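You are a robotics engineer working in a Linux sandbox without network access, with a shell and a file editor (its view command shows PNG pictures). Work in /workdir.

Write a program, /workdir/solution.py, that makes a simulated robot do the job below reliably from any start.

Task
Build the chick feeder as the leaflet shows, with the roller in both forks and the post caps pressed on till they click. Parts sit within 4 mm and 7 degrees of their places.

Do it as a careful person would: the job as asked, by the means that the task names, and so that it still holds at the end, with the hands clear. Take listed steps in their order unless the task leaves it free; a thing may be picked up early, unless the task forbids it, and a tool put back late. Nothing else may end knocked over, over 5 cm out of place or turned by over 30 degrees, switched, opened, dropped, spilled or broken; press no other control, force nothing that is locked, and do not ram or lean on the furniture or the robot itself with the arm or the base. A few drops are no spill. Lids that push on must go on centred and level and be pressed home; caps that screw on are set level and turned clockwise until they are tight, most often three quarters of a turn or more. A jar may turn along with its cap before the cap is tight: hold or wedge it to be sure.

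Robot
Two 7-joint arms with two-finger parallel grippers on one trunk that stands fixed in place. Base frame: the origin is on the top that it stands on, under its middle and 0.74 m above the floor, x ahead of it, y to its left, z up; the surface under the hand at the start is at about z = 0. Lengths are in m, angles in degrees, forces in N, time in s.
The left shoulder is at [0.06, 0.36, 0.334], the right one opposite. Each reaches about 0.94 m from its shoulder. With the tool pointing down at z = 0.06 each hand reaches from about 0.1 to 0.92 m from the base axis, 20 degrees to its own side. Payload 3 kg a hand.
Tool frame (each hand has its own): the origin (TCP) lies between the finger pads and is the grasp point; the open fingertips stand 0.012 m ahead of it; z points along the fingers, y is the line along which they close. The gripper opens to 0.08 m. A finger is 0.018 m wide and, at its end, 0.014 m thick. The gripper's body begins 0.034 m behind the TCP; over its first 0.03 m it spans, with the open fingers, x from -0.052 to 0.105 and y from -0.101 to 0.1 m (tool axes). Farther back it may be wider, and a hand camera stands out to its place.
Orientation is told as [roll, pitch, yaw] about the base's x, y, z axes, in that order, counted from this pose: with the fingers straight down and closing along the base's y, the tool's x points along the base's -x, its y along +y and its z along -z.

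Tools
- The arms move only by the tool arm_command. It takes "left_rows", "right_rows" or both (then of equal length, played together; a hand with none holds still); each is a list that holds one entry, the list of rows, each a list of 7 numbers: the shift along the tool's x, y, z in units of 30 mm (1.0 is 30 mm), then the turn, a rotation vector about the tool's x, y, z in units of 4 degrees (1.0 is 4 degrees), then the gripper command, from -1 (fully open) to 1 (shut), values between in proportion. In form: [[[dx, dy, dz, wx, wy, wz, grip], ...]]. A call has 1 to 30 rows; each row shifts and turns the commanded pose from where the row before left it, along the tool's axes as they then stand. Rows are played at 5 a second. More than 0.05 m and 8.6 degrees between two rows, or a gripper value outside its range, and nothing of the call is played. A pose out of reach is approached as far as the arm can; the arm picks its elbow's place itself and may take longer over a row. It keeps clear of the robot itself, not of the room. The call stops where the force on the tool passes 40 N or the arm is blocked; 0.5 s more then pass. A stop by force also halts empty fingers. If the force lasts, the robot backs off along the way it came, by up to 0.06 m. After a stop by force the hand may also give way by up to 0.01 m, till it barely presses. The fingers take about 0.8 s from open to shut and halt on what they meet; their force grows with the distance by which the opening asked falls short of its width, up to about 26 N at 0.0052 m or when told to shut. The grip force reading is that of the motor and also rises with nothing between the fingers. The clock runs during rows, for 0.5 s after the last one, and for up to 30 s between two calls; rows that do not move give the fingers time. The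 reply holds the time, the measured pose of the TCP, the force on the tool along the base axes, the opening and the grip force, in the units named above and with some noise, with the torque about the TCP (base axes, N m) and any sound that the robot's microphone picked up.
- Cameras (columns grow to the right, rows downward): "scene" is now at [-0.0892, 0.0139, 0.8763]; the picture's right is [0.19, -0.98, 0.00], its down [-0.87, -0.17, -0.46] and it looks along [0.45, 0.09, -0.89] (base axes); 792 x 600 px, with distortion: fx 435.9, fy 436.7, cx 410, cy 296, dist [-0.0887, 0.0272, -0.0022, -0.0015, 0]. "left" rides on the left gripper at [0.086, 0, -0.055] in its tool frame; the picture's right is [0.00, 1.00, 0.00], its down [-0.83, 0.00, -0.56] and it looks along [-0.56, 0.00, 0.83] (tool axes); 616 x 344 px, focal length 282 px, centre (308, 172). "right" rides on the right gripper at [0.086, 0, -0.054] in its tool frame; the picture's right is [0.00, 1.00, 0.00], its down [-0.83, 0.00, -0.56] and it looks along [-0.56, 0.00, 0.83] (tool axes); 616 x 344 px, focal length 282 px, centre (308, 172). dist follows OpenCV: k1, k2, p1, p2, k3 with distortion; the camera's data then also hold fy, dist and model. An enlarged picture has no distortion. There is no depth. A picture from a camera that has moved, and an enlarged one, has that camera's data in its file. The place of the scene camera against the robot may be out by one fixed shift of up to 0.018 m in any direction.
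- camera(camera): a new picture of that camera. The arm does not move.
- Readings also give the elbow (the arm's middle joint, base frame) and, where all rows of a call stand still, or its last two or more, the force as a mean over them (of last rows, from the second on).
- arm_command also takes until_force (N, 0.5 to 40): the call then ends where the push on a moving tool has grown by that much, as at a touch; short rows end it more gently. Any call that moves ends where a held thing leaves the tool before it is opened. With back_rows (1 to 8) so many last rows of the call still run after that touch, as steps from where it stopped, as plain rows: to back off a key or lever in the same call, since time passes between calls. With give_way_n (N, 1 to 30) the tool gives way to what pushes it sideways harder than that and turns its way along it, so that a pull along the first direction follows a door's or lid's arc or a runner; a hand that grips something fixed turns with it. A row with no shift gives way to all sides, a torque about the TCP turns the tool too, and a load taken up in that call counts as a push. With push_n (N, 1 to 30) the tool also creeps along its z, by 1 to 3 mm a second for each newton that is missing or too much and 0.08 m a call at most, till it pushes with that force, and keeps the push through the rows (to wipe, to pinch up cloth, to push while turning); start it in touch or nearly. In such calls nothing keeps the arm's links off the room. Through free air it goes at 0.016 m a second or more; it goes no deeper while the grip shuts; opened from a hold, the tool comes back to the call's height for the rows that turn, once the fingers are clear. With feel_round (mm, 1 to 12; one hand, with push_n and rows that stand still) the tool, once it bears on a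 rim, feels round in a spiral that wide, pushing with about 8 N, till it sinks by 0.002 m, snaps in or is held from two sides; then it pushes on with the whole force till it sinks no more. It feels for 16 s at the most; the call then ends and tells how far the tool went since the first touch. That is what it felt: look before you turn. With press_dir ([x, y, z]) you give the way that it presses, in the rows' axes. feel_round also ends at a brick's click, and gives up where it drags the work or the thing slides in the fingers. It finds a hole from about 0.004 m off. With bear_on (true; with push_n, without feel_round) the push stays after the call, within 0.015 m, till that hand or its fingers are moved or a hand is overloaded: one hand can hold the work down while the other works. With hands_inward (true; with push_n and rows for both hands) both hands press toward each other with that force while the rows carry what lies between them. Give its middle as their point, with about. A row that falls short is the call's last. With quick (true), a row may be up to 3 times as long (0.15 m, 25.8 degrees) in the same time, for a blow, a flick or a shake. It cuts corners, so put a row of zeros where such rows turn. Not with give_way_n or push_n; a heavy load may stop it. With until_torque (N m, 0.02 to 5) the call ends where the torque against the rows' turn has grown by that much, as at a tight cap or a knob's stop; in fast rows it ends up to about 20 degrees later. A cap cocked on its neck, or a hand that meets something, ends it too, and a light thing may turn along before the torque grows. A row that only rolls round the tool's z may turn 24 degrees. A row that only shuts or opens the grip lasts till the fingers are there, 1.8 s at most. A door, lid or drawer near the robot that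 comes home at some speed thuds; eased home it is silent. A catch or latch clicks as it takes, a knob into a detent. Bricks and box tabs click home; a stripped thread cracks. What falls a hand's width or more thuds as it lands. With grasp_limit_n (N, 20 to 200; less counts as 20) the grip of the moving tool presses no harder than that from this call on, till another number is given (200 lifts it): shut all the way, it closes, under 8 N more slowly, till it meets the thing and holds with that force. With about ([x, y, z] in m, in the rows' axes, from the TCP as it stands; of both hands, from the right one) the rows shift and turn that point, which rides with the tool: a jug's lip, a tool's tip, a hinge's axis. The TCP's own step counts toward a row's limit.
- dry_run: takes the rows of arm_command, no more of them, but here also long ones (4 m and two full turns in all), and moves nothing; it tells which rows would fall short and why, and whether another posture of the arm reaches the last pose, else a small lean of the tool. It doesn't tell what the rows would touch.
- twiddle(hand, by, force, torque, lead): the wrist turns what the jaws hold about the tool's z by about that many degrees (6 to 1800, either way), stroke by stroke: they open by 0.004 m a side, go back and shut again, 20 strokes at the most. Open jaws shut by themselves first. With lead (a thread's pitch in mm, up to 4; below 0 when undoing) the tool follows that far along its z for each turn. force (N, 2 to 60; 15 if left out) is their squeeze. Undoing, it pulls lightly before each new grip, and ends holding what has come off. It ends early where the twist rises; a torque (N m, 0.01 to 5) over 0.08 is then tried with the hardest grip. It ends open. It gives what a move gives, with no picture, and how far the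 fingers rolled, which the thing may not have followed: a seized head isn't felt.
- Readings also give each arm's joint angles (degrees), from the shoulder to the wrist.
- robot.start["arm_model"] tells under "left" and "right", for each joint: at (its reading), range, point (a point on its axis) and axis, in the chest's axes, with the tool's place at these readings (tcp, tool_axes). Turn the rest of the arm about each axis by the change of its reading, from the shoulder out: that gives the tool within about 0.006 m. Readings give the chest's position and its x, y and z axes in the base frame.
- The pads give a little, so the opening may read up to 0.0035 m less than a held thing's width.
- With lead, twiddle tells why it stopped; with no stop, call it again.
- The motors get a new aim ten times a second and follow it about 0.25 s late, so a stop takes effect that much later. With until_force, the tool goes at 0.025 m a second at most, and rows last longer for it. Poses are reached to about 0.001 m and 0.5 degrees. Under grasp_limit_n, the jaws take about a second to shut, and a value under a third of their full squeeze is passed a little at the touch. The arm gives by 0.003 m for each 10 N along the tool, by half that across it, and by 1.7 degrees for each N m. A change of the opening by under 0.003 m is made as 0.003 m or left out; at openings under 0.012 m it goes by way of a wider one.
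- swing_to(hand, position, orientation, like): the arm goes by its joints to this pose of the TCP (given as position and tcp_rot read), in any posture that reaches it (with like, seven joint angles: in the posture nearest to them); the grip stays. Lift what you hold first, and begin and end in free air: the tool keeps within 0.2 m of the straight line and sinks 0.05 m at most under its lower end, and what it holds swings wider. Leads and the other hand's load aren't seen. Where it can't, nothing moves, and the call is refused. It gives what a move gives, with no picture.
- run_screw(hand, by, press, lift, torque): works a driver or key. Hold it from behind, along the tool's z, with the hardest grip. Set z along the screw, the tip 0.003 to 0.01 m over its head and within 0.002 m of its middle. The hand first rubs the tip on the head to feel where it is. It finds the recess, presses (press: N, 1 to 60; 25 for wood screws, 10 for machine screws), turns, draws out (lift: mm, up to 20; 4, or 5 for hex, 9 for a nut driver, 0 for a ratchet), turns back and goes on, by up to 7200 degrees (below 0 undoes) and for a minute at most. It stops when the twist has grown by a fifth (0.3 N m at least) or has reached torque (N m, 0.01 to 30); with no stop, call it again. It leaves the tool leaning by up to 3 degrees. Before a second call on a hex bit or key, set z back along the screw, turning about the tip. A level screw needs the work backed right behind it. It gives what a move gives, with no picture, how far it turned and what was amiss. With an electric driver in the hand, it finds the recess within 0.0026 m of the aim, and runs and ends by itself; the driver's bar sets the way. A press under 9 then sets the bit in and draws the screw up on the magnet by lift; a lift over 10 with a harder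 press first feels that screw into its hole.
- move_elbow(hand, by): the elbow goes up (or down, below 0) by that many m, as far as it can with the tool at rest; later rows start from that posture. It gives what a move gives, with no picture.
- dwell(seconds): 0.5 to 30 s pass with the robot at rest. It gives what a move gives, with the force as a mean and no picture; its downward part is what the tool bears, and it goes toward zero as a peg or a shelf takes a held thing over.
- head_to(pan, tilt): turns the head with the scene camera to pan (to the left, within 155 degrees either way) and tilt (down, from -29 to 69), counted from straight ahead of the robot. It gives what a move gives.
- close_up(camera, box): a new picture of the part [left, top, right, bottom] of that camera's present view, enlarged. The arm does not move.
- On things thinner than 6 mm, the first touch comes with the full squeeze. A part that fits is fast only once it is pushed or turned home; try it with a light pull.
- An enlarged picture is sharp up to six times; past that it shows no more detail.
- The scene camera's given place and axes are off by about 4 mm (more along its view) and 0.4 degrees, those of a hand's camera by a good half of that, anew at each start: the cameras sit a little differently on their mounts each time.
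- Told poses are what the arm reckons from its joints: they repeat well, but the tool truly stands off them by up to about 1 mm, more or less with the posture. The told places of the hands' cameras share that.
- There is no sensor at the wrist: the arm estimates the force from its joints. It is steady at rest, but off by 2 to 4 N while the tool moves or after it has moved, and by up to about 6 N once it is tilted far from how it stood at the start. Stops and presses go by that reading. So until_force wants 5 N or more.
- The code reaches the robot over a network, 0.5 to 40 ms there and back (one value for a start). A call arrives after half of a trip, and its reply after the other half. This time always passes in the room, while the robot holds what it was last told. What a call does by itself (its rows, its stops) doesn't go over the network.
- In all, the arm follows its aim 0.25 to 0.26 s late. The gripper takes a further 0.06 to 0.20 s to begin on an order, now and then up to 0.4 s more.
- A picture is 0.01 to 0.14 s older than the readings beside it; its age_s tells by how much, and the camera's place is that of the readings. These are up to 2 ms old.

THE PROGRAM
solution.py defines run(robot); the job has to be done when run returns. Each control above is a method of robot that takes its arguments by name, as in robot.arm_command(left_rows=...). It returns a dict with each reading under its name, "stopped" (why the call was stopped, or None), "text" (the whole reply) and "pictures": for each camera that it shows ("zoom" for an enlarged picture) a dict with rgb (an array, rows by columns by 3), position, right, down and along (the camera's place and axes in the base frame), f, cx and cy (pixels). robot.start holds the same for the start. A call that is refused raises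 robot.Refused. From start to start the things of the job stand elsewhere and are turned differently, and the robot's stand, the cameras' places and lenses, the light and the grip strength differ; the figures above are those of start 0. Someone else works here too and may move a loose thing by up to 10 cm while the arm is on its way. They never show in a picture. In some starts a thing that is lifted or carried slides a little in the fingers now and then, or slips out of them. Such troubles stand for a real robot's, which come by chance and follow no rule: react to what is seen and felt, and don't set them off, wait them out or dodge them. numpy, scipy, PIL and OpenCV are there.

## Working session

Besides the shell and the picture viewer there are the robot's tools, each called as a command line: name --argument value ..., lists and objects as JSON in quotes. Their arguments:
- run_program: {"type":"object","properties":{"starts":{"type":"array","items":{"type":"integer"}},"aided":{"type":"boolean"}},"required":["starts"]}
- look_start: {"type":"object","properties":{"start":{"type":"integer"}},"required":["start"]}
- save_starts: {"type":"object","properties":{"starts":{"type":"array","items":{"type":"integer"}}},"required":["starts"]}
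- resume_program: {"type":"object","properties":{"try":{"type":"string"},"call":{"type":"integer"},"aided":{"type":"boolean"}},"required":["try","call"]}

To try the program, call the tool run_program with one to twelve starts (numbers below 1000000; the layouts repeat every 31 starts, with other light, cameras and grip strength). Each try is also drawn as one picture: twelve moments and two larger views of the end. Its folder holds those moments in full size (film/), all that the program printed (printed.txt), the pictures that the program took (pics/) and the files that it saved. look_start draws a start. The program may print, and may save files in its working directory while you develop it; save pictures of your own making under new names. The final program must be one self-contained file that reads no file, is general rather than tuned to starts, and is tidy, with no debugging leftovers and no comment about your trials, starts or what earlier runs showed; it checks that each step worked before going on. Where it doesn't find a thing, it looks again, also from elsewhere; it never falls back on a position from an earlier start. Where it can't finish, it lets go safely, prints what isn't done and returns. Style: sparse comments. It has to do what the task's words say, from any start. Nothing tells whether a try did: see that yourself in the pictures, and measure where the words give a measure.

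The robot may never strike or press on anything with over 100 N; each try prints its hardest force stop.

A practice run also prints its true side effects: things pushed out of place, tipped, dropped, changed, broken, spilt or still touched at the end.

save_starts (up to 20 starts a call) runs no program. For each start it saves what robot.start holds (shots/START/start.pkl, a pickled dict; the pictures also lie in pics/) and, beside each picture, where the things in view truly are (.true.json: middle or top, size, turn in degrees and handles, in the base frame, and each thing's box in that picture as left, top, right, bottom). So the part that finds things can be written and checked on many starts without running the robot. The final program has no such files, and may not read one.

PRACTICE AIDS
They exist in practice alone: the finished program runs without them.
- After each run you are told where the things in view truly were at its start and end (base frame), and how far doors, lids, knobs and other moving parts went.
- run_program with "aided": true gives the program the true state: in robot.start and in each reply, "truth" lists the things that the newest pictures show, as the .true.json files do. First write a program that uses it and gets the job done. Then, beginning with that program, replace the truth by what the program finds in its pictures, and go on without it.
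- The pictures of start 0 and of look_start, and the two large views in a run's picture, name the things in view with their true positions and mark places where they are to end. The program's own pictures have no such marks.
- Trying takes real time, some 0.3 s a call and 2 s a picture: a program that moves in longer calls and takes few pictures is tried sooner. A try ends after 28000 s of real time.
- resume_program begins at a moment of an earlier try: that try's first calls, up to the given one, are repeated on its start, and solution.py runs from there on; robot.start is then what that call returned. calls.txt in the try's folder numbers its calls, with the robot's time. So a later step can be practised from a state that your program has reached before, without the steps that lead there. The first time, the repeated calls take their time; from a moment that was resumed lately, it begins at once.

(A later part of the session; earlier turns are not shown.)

```bash
cd /workdir && cat src/a_head.py src/f_rig.py; cat dev/s.sh; cat dev/dbg.py | head -120
```

```text
"""Builds the chick feeder: trough, dividers, hoops, posts, roller, caps.

Poses are 4x4 matrices in the base frame. Parts are found by colour, located by fitting
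their edges to pictures, and measured again in the fingers just before they go in.
"""
import copy
import itertools
from collections import namedtuple

import cv2
import numpy as np
from scipy.linalg import block_diag
from scipy.spatial.distance import cdist
from scipy.spatial.transform import Rotation

MM = 0.001
DEG = np.pi / 180
HANDS = ("left", "right")
UP = np.array([0.0, 0.0, 1.0])


class Trouble(Exception):
    """A step did not work out."""


# ---------------------------------------------------------------- poses

def pose(position=(0, 0, 0), rotation=None):
    T = np.eye(4)
    T[:3, 3] = position
    if rotation is not None:
        T[:3, :3] = rotation
    return T


def turn(vector):
    return Rotation.from_rotvec(vector).as_matrix()


def spin(x=0.0, y=0.0, z=0.0):
    return pose(rotation=Rotation.from_euler("xyz", [x, y, z], degrees=True).as_matrix())


def shift(x=0.0, y=0.0, z=0.0):
    return pose((x, y, z))


def inverse(T):
    return pose(-T[:3, :3].T @ T[:3, 3], T[:3, :3].T)


def carry(T, points):
    return np.asarray(points, float) @ T[:3, :3].T + T[:3, 3]


def nudged(T, delta):
    """T shifted by delta[:3] and turned about its own origin by delta[3:], in base axes."""
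    return pose(T[:3, 3] + delta[:3], turn(delta[3:]) @ T[:3, :3])


def offset(A, B):
    """The nudge that takes A to B."""
    return np.r_[B[:3, 3] - A[:3, 3], Rotation.from_matrix(B[:3, :3] @ A[:3, :3].T).as_rotvec()]


def apart(A, B):
    """Distance in m and angle in degrees between two poses."""
    d = offset(A, B)
    return np.linalg.norm(d[:3]), np.linalg.norm(d[3:]) / DEG


def heading_of(T):
    return np.arctan2(T[1, 0], T[0, 0]) / DEG


def unit(v):
    v = np.asarray(v, float)
    return v / np.maximum(np.linalg.norm(v, axis=-1, keepdims=True), 1e-12)


def spread(mm, degrees, axes=None):
    """Covariance of a pose from its standard deviations along and about the given axes."""
    C = np.diag(np.r_[np.broadcast_to(mm, 3) * MM, np.broadcast_to(degrees, 3) * DEG] ** 2)
    if axes is None:
        return C
    A = np.kron(np.eye(2), axes[:3, :3])
    return A @ C @ A.T


def lever(arm):
    """Takes a nudge about one point to the same motion about the point that lies arm from it."""
    A = np.eye(6)
    A[:3, 3:] = np.cross(np.eye(3), arm).T
    return A


POINTING_DOWN = spin(y=180)


# ---------------------------------------------------------------- the robot

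OPEN = 0.08
FINEST = np.array([MM] * 3 + [0.5 * DEG] * 3)


class Dropped(Trouble):
    """The part has left the fingers."""


class Refusal(Trouble):
    """The robot will not make a move."""


def numbers(array):
    return np.asarray(array, float).tolist()


def raised(T, height, way=UP):
    return shift(*(way * height)) @ T


class Hand:
    """One arm. T is where its tool is, aim where it was told to be, hold the part's pose in the tool's frame."""

    def __init__(self, name, arm):
        self.name, self.arm = name, arm
        self.grip, self.way, self.homes = -1.0, UP, []
        self.part = self.hold = self.held_width = self.way_out = None
        high = pose((0.45, arm.point[0, 1], 0.6)) @ POINTING_DOWN
        options = arm.postures(high)
        self.park = high, options[arm.strain(options).argmin()]

    def read(self, reply):
        def value(key):
            return np.array(reply[f"{self.name}_{key}"], float)

        self.T = pose(value("position")) @ spin(*value("tcp_rot")) @ POINTING_DOWN
        self.q, self.force = value("joint angles"), value("wrist_force")
        self.width = float(value("gripper_width"))

    def empty(self):
        return self.width < self.held_width - min(self.held_width / 2, 6 * MM)

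    def load(self):
        return [(self.part.shape, self.hold)] if self.part else []

    def blocks(self):
        """The hand and the arm as boxes that block a view."""
        return hand_at(self.T, self.width) + [(KNUCKLE, shift(*ball)) for ball in self.arm.place(self.q[None])[1][0]]

    def body(self):
        """Middles and radii of balls round the whole arm, its hand and what it holds."""
        middles, radii = beads(hand_at(np.eye(4), self.width) + self.load())
        return np.vstack([self.arm.place(self.q[None])[1][0], carry(self.T, middles)]), np.r_[self.arm.radius, radii]


class Rig:
    """Moves the hands and takes pictures."""

    def __init__(self, robot):
        self.robot, self.mounts, self.balance, self.heard = robot, Mounts(), {}, ""
        start = robot.start
        chest = pose(start["chest position"], np.array(start["chest axes"]).T)
        self.hands = [Hand(name, Arm(start["arm_model"][name], chest)) for name in HANDS]
        self.trunk = [(MAST, np.eye(4))] + [(FOOT, shift(*hand.arm.point[0, :2])) for hand in self.hands]
        self.note(start)
        for hand in self.hands:
            hand.aim = hand.T
            hand.lens = carry(inverse(hand.T), start["pictures"][hand.name]["position"])

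    def note(self, reply):
        for hand in self.hands:
            hand.read(reply)
        self.heard += str(reply.get("heard") or "")
        return reply

    def clicked(self):
        return "snap" in self.heard or "click" in self.heard

    def other(self, hand):
        return self.hands[hand.name == HANDS[0]]

    def moved(self, hand, reply, aim):
        self.note(reply)
        hand.aim = hand.T if aim is None or reply["stopped"] else aim
        if hand.part and hand.empty():
            raise Dropped(f"the {hand.part.shape.name} slipped out of the fingers")
        return reply["stopped"]

    def glide(self, hand, target, step=0.025, **options):
        """A straight move. Tells why it was stopped, if it was."""
        distance, angle = apart(hand.aim, target)
        count = int(np.clip(np.ceil(max(distance / step, angle / min(7.0, 300 * step))), 1, 30))
        rows, T, delta = [], hand.aim, offset(hand.aim, target) / count
        for _ in range(count):
            local = delta.reshape(2, 3) @ T[:3, :3]
            rows.append(numbers([*local[0] / 0.03, *local[1] / (4 * DEG), hand.grip]))
            T = nudged(T, delta)
        reply = self.robot.arm_command(**{f"{hand.name}_rows": [rows]}, **options)
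        return self.moved(hand, reply, target)

    def go(self, hand, target, **options):
        """A straight move through free air, which has to arrive."""
        stopped = self.glide(hand, target, **options)
        distance, angle = apart(hand.T, target)
        if distance > 2 * MM or angle > 1.5:
            hand.aim = hand.T
        if distance > 8 * MM or angle > 4:
            raise (Trouble if stopped else Refusal)(f"the {hand.name} hand fell short by {distance / MM:.0f} mm")

    def trim(self, hand, target, point=(0, 0, 0)):
        """Brings a point of the tool as near to its place at the target as the arm's finest steps allow."""
        for _ in range(3):
            delta = np.rint(offset(hand.T, target) / FINEST * 0.9) * FINEST
            delta[:3] = 0
            delta[:3] = np.rint((carry(target, point) - carry(nudged(hand.T, delta), point)) / MM * 0.95) * MM
            if not delta.any() or self.glide(hand, nudged(hand.aim, delta), step=0.01):
                return

    def feel(self, hand, **options):
        """Presses straight down from where the tool is."""
        down = numbers(-UP @ hand.T[:3, :3])
        rows = [[0.0] * 6 + [hand.grip]] * 5
        return self.moved(hand, self.robot.arm_command(**{f"{hand.name}_rows": [rows]}, press_dir=down, **options), None)

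    def jaws(self, hand, width):
        grip = float(np.clip(1 - 2 * width / OPEN, -1, 1))
        if grip != hand.grip:
            hand.grip = grip
            self.note(self.robot.arm_command(**{f"{hand.name}_rows": [[[0.0] * 6 + [grip]] * 2]}))

    def swing(self, hand, T, q):
        angles = Rotation.from_matrix((T @ inverse(POINTING_DOWN))[:3, :3]).as_euler("xyz", degrees=True)
        try:
            reply = self.robot.swing_to(hand=hand.name, position=numbers(T[:3, 3]), orientation=numbers(angles),
                                        like=numbers(q))
        except self.robot.Refused as refusal:
            raise Refusal(f"the {hand.name} arm cannot swing there: {refusal}")
        if self.moved(hand, reply, T):
            raise Trouble(f"the {hand.name} arm was stopped on its way")

    def view(self, picture, camera):
        blockers = list(self.trunk)
        for hand in self.hands:
            if camera == hand.name:
                blockers += hand_at(hand.T, hand.width, boom=False)
                picture = dict(picture, position=carry(hand.T, hand.lens))  # the tool's reading is the finer one
            else:
                blockers += hand.blocks()
        return View(picture, camera, self.mounts.mend[camera], blockers, self.balance.get(camera, 1.0))

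    def look(self, camera):
        return self.view(self.robot.camera(camera=camera)["pictures"][camera], camera)

    def zoom(self, frame):
        return self.view(self.robot.close_up(camera="scene", box=[int(e) for e in frame])["pictures"]["zoom"], "scene")

    def overview(self):
        """The whole table from the head, put together from enlarged pictures."""
        self.head = self.look("scene")
        view = copy.copy(self.head)
        width, height = view.size * 0.4
        far, near = np.clip(view.project([(0.72, 0, 0), (-0.05, 0, 0)])[0][:, 1], 0, view.size[1])
        frames = [(left, top, left + width, top + height)
                  for top in (far, near - height) for left in np.linspace(0, view.size[0] - width, 3)]
        view.sharpen([self.zoom(frame) for frame in frames], 2.5)
        return view

    def close_up(self, points):
        """An enlarged picture of these points from the head."""
        camera = self.head
        pixels = camera.project(points)[0]
        half = np.maximum(np.ptp(pixels, axis=0) / 2 + 12, camera.size / 12)
        half = min((half / camera.size).max(), 0.5) * camera.size
        middle = np.clip((pixels.min(0) + pixels.max(0)) / 2, half, camera.size - half)
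        return self.zoom([*(middle - half), *(middle + half)])
#!/bin/sh
# s.sh RUNPREFIX : short summary of each log of that call
for d in /workdir/runs/$1*/; do echo "== $(basename $d) built $(grep -c BUILT $d/log.txt) snaps $(grep -c snap $d/log.txt) $(tail -1 $d/log.txt)"; grep -E "!!|REFUSED|FETCH|fetched|Error|enter [1-9]|enter . False|thud|missing \['" $d/log.txt | sed 's/^ *//' | cut -c1-${W:-110} | uniq -c | sed 's/^ *1 / /' | head -${N:-10}; done


import pickle,time,traceback,warnings; warnings.simplefilter("ignore")
LOG=[]; TXT=open('log.txt','w'); STATE={}
def say(*a): print(*a,file=TXT,flush=True)
def f3(v,k=1000,n=1): return '['+' '.join('%.*f'%(n,x*k) for x in v)+']'
def fT(T): return f3(T[:3,3])+f3(Rotation.from_matrix(T[:3,:3]).as_euler('xyz',degrees=True),1)
def fd(A,B): d=offset(A,B); return f3(d[:3],1000,2)+f3(d[3:],1/DEG,2)
class Spy:
    def __init__(s,robot): s.r=robot; s.start=robot.start; s.Refused=robot.Refused; s.n=0; s.t=0
    def __getattr__(s,name):
        f=getattr(s.r,name)
        def call(**kw):
            s.n+=1
            try: r=f(**kw)
            except s.r.Refused as e: say('  #%d REFUSED'%s.n,name,kw if name!='arm_command' else '',e); raise
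            s.t=r.get('time_s',s.t); job=STATE['job']
            if name in('camera','close_up'):
                p=list(r['pictures'].values())[0]; q=dict(p); q['jpg']=cv2.imencode('.png',q.pop('rgb'),[cv2.IMWRITE_PNG_COMPRESSION,1])[1]
                hs={h.name:h for h in job.rig.hands}
                if kw['camera'] in hs: q['position']=carry(hs[kw['camera']].T,hs[kw['camera']].lens)
                LOG.append(dict(q,cam=kw['camera'],tag=STATE.get('tag',''),truth=r.get('truth'),call=s.n,mend=dict(job.rig.mounts.mend),balance=dict(job.rig.balance),
                    hands={h.name:(h.T.copy(),h.width,h.q,h.part and h.part.shape.name,h.hold) for h in job.rig.hands},
                    base=job.room and job.room.base,parts=job.room and [(p.shape.name,p.T,p.built,p.held) for p in job.room.parts]))
                STATE['truth']=r.get('truth')
            elif name in('arm_command','swing_to'):
                h=kw.get('hand') or ('left' if 'left_rows' in kw else 'right'); opt={k:v for k,v in kw.items() if not k.endswith('rows') and k not in('hand','position','orientation','like','press_dir')}
                ex=[l for l in r['text'].split('\n') if not l.startswith(('left_','right_','chest','head','time_s','stopped','right joints','left joints','truth'))]
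                if name=='swing_to':
                    d=np.abs(np.array(r[h+'_joint angles'])-kw['like']).max()
                    if d>8: ex.append('posture off %.0f: %s vs %s'%(d,r[h+'_joint angles'],np.round(kw['like'])))
                if r['stopped'] or opt or ex: say('  #%d t=%.0f %s %s'%(s.n,s.t,name[:5],h[0]),opt,f3(r[h+'_position']),'F',r[h+'_wrist_force'],'w',r[h+'_gripper_width'],(r['stopped'] or '')[:100],str(ex)[:260] if ex else '')
            return r
        return call
def wrap(cls,name,before=None,after=None):
    f=getattr(cls,name)
    def g(self,*a,**k):
        if before: before(self,*a,**k)
        r=f(self,*a,**k)
        if after: after(self,r,*a,**k)
        return r
    setattr(cls,name,g)
def tag(t): STATE['tag']=t
def true_of(shape,T):
    names={'trough':'feed trough','hoop':'wire hoop','divider':'trough divider','post':'forked post','roller':'guard roller','cap':'post cap','base':'feeder base'}
    c=carry(T,(0,0,.048) if shape is HOOP else shape.middle); xs=[x for x in STATE.get('truth') or [] if x['name']==names[shape.name]]
    if not xs: return ''
    x=min(xs,key=lambda x:np.linalg.norm(x['centre']-c)); return 'err%s tilt %s'%(f3(c-x['centre']),x['tilt'])
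def plan_text(pl):
    g=pl.grasp; return '%s %s cost %.1f tool %s part %s'%(pl.part.shape.name,pl.hand.name,pl.cost,fT(g.T@POINTING_DOWN),fT(pl.part.T))
wrap(Job,'pick',lambda j,pl:(tag('pick '+pl.part.shape.name),say('#%d t=%.0f PICK'%(j.rig.robot.n,j.rig.robot.t),plan_text(pl))),lambda j,r,pl:say('  held',f3([pl.hand.width]),'hold vs nominal',fd(inverse(pl.grasp.shut),pl.hand.hold)))
wrap(Job,'sight',lambda j,h,p,*a,**k:STATE.update(was=p.T),lambda j,r,h,p,*a,**k:say('  sight pic',len(LOG)-1,'%.2f %.2f'%(r.supports[-1],r.lengthwise),fd(STATE['was'],p.T),true_of(p.shape,p.T)))
FITS=[]
wrap(Fit,'__init__',None,lambda f,r,*a,**k:(FITS.append(f),len(FITS)>20 and FITS.pop(0)))
wrap(Job,'in_fingers',lambda *a:FITS.clear(),lambda j,r,*a:STATE.update(fit=r,fits=list(FITS)))
def after_measure(j,_,h,step,*a,**k):
    fit=STATE['fit']; T=h.T@h.hold; say('  measure pic',len(LOG)-len(fit.supports),'sup',f3(fit.supports,1,2),f3([f.support for f in STATE['fits']],100,0),'dhold',fd(h.T@STATE['was'],T),'vs seat',fd(j.seat(step,T),T),'dbase',f3(offset(STATE['b'],j.room.base)[:3],1000,2),true_of(step.shape,T))
wrap(Job,'measure',lambda j,h,step,*a,**k:(tag('measure '+step.shape.name),STATE.update(was=h.hold,b=j.room.base)),after_measure)
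wrap(Job,'lower',None,lambda j,r,h,step,*a,**k:say('  lower ->%.1f (entry %.0f)'%(j.height(h,step)*1000,step.entry*1000),r))
wrap(Job,'build',None,lambda j,r,step:step.part and say('  BUILT',step.shape.name,'%.2f'%FITS[-1].support,fd(j.seat(step,step.part.T),step.part.T),true_of(step.shape,step.part.T)))
wrap(Job,'survey',None,lambda j,r:say('SURVEY t=%.0f base'%j.rig.robot.t,fT(j.room.base),[p.shape.name[0] for p in j.room.parts],{c:fT(m) for c,m in j.rig.mounts.mend.items()},[s[0][0] for s in j.rig.mounts.sightings]))
ALL={s.name:s for s in (BASE,TROUGH,DIVIDER,HOOP,POST,ROLLER,CAP,LEAFLET,STAND)}; ALL.update({'rack '+k.name:v for k,v in RACKS.items()}); NAME={v:k for k,v in ALL.items()}
def save_state(j):
    r=j.room; st=dict(low=r.low,high=r.high,base=r.base,fixed=[(NAME.get(s,s.boxes),T) for s,T in r.fixed],parts=[dict(vars(p),shape=p.shape.name,failed=[],views=[]) for p in r.parts],
        steps=[r.parts.index(s.part) if s.part else None for s in j.steps],mounts=vars(j.rig.mounts),balance=j.rig.balance,n=j.rig.robot.n,t=j.rig.robot.t,lens=[h.lens for h in j.rig.hands],hands=[(h.aim,h.grip) for h in j.rig.hands])
    pickle.dump(st,open('state_%d.pkl'%j.rig.robot.n,'wb'))
def load_state(j,st):
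    rig=j.rig; j.room=r=Room(rig.trunk,st['low'],st['high']); j.planner=Planner(rig,r); r.base=st['base']; r.fixed=[(ALL[n] if isinstance(n,str) else Shape('fixture',n),T) for n,T in st['fixed']]
    for d in st['parts']:
        p=Part(ALL[d['shape']],d['T'],None); vars(p).update(d,shape=p.shape); p.rest=p.rest[2,3] if isinstance(p.rest,np.ndarray) else p.rest; r.parts.append(p)
    for s,i in zip(j.steps,st['steps']): s.part=None if i is None else r.parts[i]
    vars(rig.mounts).update(st['mounts']); rig.balance=st['balance']; rig.robot.n=st['n']
    for h,(a,g) in zip(rig.hands,st['hands']): h.aim,h.grip=a,g
    for h,l in zip(rig.hands,st['lens']): h.lens=l
    rig.head=rig.look('scene')
wrap(Job,'build',lambda j,step:save_state(j))
wrap(Job,'watch',None,lambda j,r,h:say('  watch',len(r),'t=%.0f'%j.rig.robot.t))
wrap(Job,'enter',None,lambda j,r,h,step,a:say('  enter',a,r,'%.1f'%((j.height(h,step)-step.entry)*1000)))
wrap(Job,'fetch',lambda j,p,*a:say('FETCH',p.shape.name,fT(p.T)),lambda j,r,p,*a:say('  fetched',r,fT(p.T)))
wrap(Job,'review',lambda j:tag('review'),lambda j,r:say('  REVIEWED t=%.0f pic %d'%(j.rig.robot.t,len(LOG)),[(p.shape.name,f3(p.T[:3,3],n=0)) for p in j.room.parts if not p.built and p.shape is not HOOP],'missing',[s.name for s in GRASPS if j.missing(s)]))
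_ff=find_fallen
_tu=tumbled
def tumbled(shape,views,*a):
    T,s=_tu(shape,views,*a); say('  tumbled',len(views),'%.2f'%s,fT(T),true_of(shape,T)); return T,s
wrap(Job,'hand_over',lambda j,g,pl:(tag('over '+pl.part.shape.name),say('#%d t=%.0f OVER'%(j.rig.robot.n,j.rig.robot.t),plan_text(pl))),lambda j,r,g,pl:say('  handed over',f3([pl.hand.width]),'hold vs nominal',fd(inverse(pl.grasp.shut),pl.hand.hold)))
wrap(Planner,'relay',lambda *a:STATE.update(cpu=time.process_time()),lambda p,r,*a:say('  relay',r and '%.1f'%r.cost,'cpu %.1f'%(time.process_time()-STATE['cpu'])))
def find_fallen(shape,views,*a):
    t=time.process_time(); f=_ff(shape,views,*a); f and say('  fallen',shape.name,'pic',len(LOG)-1,'views',len(views),'%.2f'%f.support,f3(f.supports,1,2),fT(f.T),true_of(shape,f.T),'cpu %.1f'%(time.process_time()-t)); return f
wrap(Job,'retrieve',lambda j,p,v:(tag('retrieve '+p.shape.name),j.missing(p.shape) and say('  RETRIEVE',p.shape.name,'pic',len(LOG),fT(p.T),p.rest)))
_init=Trouble.__init__
def _ti(self,*a): _init(self,*a); say('  !!',type(self).__name__,*a)
Trouble.__init__=_ti
_Jinit=Job.__init__
def _ji(self,robot): STATE['job']=self; _Jinit(self,robot)
Job.__init__=_ji
_run=run
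def run(robot):
    spy=Spy(robot); t=time.time()
    if 'RESUMES' in globals():
        spy.start=dict(robot.start,**robot.dwell(seconds=0.5)); spy.start['pictures']={n:dict(position=(0,0,0)) for n in HANDS}
        STATE['resume']=R=min(RESUMES,key=lambda R:abs(R['t']-spy.start['time_s'])/300+sum(np.linalg.norm(a[:3,3]-spy.start[n+'_position']) for n,(a,g) in zip(HANDS,R['hands']))*10); R['n']+=1
    try: _run(spy)
    except Exception: say(traceback.format_exc()); print(traceback.format_exc()[-70:])
    finally:
        pickle.dump(LOG,open('log.pkl','wb')); say('END t=%.0f calls %d real %.0f cpu %.0f'%(spy.t,spy.n,time.time()-t,time.process_time()))
wrap(Planner,'rescue',lambda *a:STATE.update(cpu=time.process_time()),lambda p,r,*a:say('  rescue',r and '%.1f'%r.cost,r and fT(r.seat),'cpu %.1f'%(time.process_time()-STATE['cpu'])))
```

```bash
cd /workdir && sed -n 55,125p runs/045_start134/log.txt | cut -c1-250
```

```text
  sight pic 52 0.83 0.81 [0.12 0.14 -0.22][-0.02 0.00 -0.04] err[-0.4 0.3 -0.6] tilt 0
  #141 t=197 arm_c l {'until_force': 7} [279.5 -199.5 55.6] F [-0.4, -2.1, 3.3] w 0.0231  
  sight pic 53 0.66 0.78 [0.10 0.07 -0.08][-0.02 -0.01 -0.14] err[-0.3 0.4 -0.6] tilt 0
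  held [4.2] hold vs nominal [-0.20 -0.01 0.34][0.01 -0.09 0.26]
  DROP divider 0.14 [312.5 -158.4 108.1][0.3 0.3 -90.5]
  #147 t=203 arm_c l {} [312.1 -158.8 160.2] F [1.3, -5.7, -1.5] w 0.0101  ['heard: thud']
  !! Dropped test drop
  RETRIEVE divider pic 61 [279.7 -199.5 3.4][-0.0 0.1 -90.3] None
  tumbled 2 0.96 [325.2 -162.3 14.5][100.0 74.4 177.0] err[-2.4 1.0 1.2] tilt 94
  tumbled 3 0.93 [326.1 -162.3 15.2][101.8 74.4 178.4] err[-1.4 0.9 1.6] tilt 94
  tumbled 4 0.95 [326.0 -162.3 14.6][101.9 72.9 178.6] err[-1.5 0.9 0.8] tilt 94
  fallen divider pic 63 views 4 0.68 [0.86 0.66 0.60 0.56] [339.8 -106.2 10.5][77.1 -72.2 -0.6] err[-0.7 0.6 0.5] tilt 94 cpu 2.3
  REVIEWED t=234 pic 64 [('post', '[376 480 3]'), ('post', '[376 405 3]'), ('roller', '[342 337 15]'), ('cap', '[142 -220 0]'), ('cap', '[431 -395 0]'), ('divider', '[340 -106 10]')] missing []
  relay None cpu 2.2
FETCH divider [339.8 -106.2 10.5][77.1 -72.2 -0.6]
  rescue 7.1 [170.0 -61.0 2.5][-133.5 -90.0 0.0] cpu 1.2
#165 t=234 PICK divider left cost 7.1 tool [12.5 18.9 29.0][83.1 -24.1 123.9] part [339.8 -106.2 10.5][77.1 -72.2 -0.6]
  sight pic 64 0.91 0.65 [0.49 0.34 -0.02][0.23 -0.07 -0.27] err[-0.3 0.9 0.3] tilt 94
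  sight pic 65 0.91 0.66 [0.09 -0.06 -0.08][0.19 0.18 -0.07] err[-0.2 0.9 0.2] tilt 94
  #174 t=251 arm_c l {'until_force': 7} [319.9 -129.5 29.7] F [-0.6, -1.6, -0.7] w 0.0801  
  sight pic 66 0.57 0.73 [0.16 -0.07 0.34][-0.02 0.35 0.01] err[-0.1 0.8 0.6] tilt 94
  #179 t=255 arm_c l {'until_force': 5} [319.9 -129.9 27.6] F [-1.0, -1.3, 0.2] w 0.0801 stopped in row 4 (left hand): the force on the tool changed by as much as was asked; the commanded p 
  #180 t=256 arm_c l {} [320.7 -131.6 34.5] F [3.6, -1.7, 5.6] w 0.0 stopped in row 1 (left hand): the force on the tool passed its limit at 40 N (the readings are from  ['stops so far: 1, the hardest at 40 N']
  !! Trouble the divider was not gripped well
  #181 t=258 arm_c l {} [320.6 -131.6 34.6] F [1.8, -1.8, 0.0] w 0.0119  ['stops so far: 1, the hardest at 40 N']
  #182 t=261 arm_c l {} [319.6 -129.4 122.0] F [1.8, -2.3, -2.6] w 0.0119  ['stops so far: 1, the hardest at 40 N']
  #183 t=263 swing l {} [547.3 110.3 373.6] F [1.2, -4.6, 1.5] w 0.0119  ['stops so far: 1, the hardest at 40 N']
  #184 t=265 swing l {} [450.1 360.2 600.0] F [1.3, -2.6, -0.1] w 0.0119  ['stops so far: 1, the hardest at 40 N']
  RETRIEVE divider pic 74 [340.5 -106.0 10.7][78.4 -71.7 -2.1] None
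  #192 t=271 swing l {} [251.1 -133.5 243.9] F [3.5, -1.1, 0.4] w 0.0119  ['stops so far: 1, the hardest at 40 N']
  tumbled 2 0.96 [332.8 -130.2 14.2][88.6 -73.7 1.0] err[-2.4 0.8 3.4] tilt 90
  #194 t=276 swing l {} [315.2 -186.4 245.5] F [0.1, -1.5, 0.0] w 0.0119  ['stops so far: 1, the hardest at 40 N']
  #195 t=280 swing l {} [385.0 -222.1 228.2] F [1.1, -2.8, -0.5] w 0.0119  ['stops so far: 1, the hardest at 40 N']
  tumbled 3 0.94 [333.2 -130.0 12.6][90.6 -75.5 -0.5] err[-1.8 1.0 1.5] tilt 90
  #197 t=285 swing l {} [347.9 -78.4 226.6] F [2.5, -4.0, 1.1] w 0.0119  ['stops so far: 1, the hardest at 40 N']
  tumbled 4 0.94 [333.1 -130.0 12.5][90.5 -75.5 -0.5] err[-1.9 1.0 1.4] tilt 90
  fallen divider pic 76 views 4 0.73 [0.75 0.81 0.77 0.62] [334.4 -130.1 12.0][89.2 -70.6 -1.0] err[-1.5 0.9 1.1] tilt 90 cpu 2.3
  REVIEWED t=285 pic 77 [('post', '[376 480 3]'), ('post', '[376 405 3]'), ('roller', '[342 337 15]'), ('cap', '[142 -220 0]'), ('cap', '[431 -395 0]'), ('divider', '[334 -130 12]')] missing []
  relay None cpu 3.0
FETCH divider [334.4 -130.1 12.0][89.2 -70.6 -1.0]
  rescue 7.6 [164.5 -53.7 2.5][-151.7 -90.0 0.0] cpu 1.5
#198 t=285 PICK divider right cost 7.6 tool [5.6 2.0 29.0][90.0 0.0 139.4] part [334.4 -130.1 12.0][89.2 -70.6 -1.0]
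  #199 t=295 swing l {} [449.8 360.5 600.3] F [2.9, -4.1, 0.1] w 0.0119  ['stops so far: 1, the hardest at 40 N']
  #200 t=296 arm_c r {} [450.0 -359.9 599.7] F [-1.5, -1.5, 1.6] w 0.0756  ['stops so far: 1, the hardest at 40 N']
  #201 t=298 swing r {} [566.1 -329.3 404.5] F [0.6, -0.4, 3.7] w 0.0756  ['stops so far: 1, the hardest at 40 N']
  #202 t=300 swing r {} [375.7 -158.5 145.8] F [-2.3, 0.3, 1.3] w 0.0756  ['stops so far: 1, the hardest at 40 N']
  #203 t=302 swing r {} [333.4 -159.3 102.6] F [0.5, 0.6, -0.7] w 0.0756  ['stops so far: 1, the hardest at 40 N']
  sight pic 77 0.80 0.77 [0.49 -0.38 0.02][0.43 -0.30 -0.15] err[-1.0 0.5 0.9] tilt 90
  #205 t=303 arm_c r {} [334.0 -159.5 52.5] F [-0.8, 1.4, 0.9] w 0.0756  ['stops so far: 1, the hardest at 40 N']
  sight pic 78 0.82 0.76 [-0.04 -0.15 0.01][0.05 0.17 0.03] err[-1.1 0.3 0.9] tilt 90
  #207 t=305 arm_c r {'until_force': 7} [333.9 -159.6 16.9] F [-2.2, -0.4, 1.6] w 0.0756  ['stops so far: 1, the hardest at 40 N']
  sight pic 79 0.66 0.72 [-0.32 -0.09 -0.97][-0.86 0.76 0.48] err[-1.1 0.3 0.4] tilt 90
  #209 t=306 arm_c r {} [334.0 -159.5 17.1] F [-0.9, 1.4, 0.9] w 0.0756  ['stops so far: 1, the hardest at 40 N']
  #210 t=308 arm_c r {'until_force': 5} [334.3 -159.2 15.4] F [-1.0, 1.0, 1.8] w 0.0756 stopped in row 4 (right hand): the force on the tool changed by as much as was asked; the commanded  ['stops so far: 1, the hardest at 40 N']
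  #211 t=310 arm_c r {} [334.3 -159.2 15.3] F [-1.0, 1.1, 1.1] w 0.0574  ['stops so far: 1, the hardest at 40 N']
  #212 t=311 arm_c r {} [333.3 -159.8 45.5] F [-1.5, 0.5, 0.0] w 0.0574  ['stops so far: 1, the hardest at 40 N']
  #213 t=312 arm_c r {} [333.1 -159.3 100.2] F [-0.5, 0.7, 1.6] w 0.0574  ['stops so far: 1, the hardest at 40 N']
  held [57.4] hold vs nominal [0.58 0.03 -1.74][-0.28 0.17 -0.12]
  #214 t=314 swing r {} [272.2 -123.3 87.5] F [-2.0, -0.3, 1.9] w 0.0574  ['stops so far: 1, the hardest at 40 N']
  #215 t=316 swing r {} [312.6 -145.3 111.8] F [-1.6, -0.3, 3.2] w 0.0574  ['stops so far: 1, the hardest at 40 N']
  #216 t=319 swing r {} [317.6 -40.8 184.5] F [-0.7, 0.0, -2.1] w 0.0574  ['stops so far: 1, the hardest at 40 N']
  #217 t=320 swing r {} [190.6 -40.3 56.5] F [-1.5, 0.0, -0.5] w 0.0574  ['stops so far: 1, the hardest at 40 N']
  #218 t=326 arm_c r {'until_force': 6} [190.5 -41.6 15.1] F [-1.2, -0.6, -1.1] w 0.0574 stopped in row 22 (right hand): the force on the tool passed its limit at 40 N (the readings are fro ['stops so far: 2, the hardest at 40 N']
  #219 t=327 arm_c r {} [190.6 -41.5 14.9] F [-1.3, 1.4, -1.2] w 0.0714  ['stops so far: 2, the hardest at 40 N']
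  #220 t=328 arm_c r {} [189.9 -41.8 74.9] F [-1.4, -0.3, 1.0] w 0.0714  ['stops so far: 2, the hardest at 40 N']
  #221 t=330 swing r {} [410.4 -32.8 337.1] F [-1.3, 0.1, -0.6] w 0.0714  ['stops so far: 2, the hardest at 40 N']
  #222 t=332 swing r {} [449.5 -360.3 599.9] F [-1.1, -1.1, -1.0] w 0.0714  ['stops so far: 2, the hardest at 40 N']
  RETRIEVE divider pic 87 [164.5 -54.5 2.5][0.3 -89.7 -152.1] None
  #230 t=339 swing l {} [108.1 -40.1 243.9] F [2.8, -2.0, 1.6] w 0.0119  ['stops so far: 2, the hardest at 40 N']
  tumbled 2 0.94 [163.5 -52.8 4.4][-132.7 -88.3 -19.3] err[-0.9 0.8 0.8] tilt 90
  #232 t=344 swing l {} [174.9 -74.6 229.4] F [-0.5, -3.2, 1.9] w 0.0119  ['stops so far: 2, the hardest at 40 N']
```

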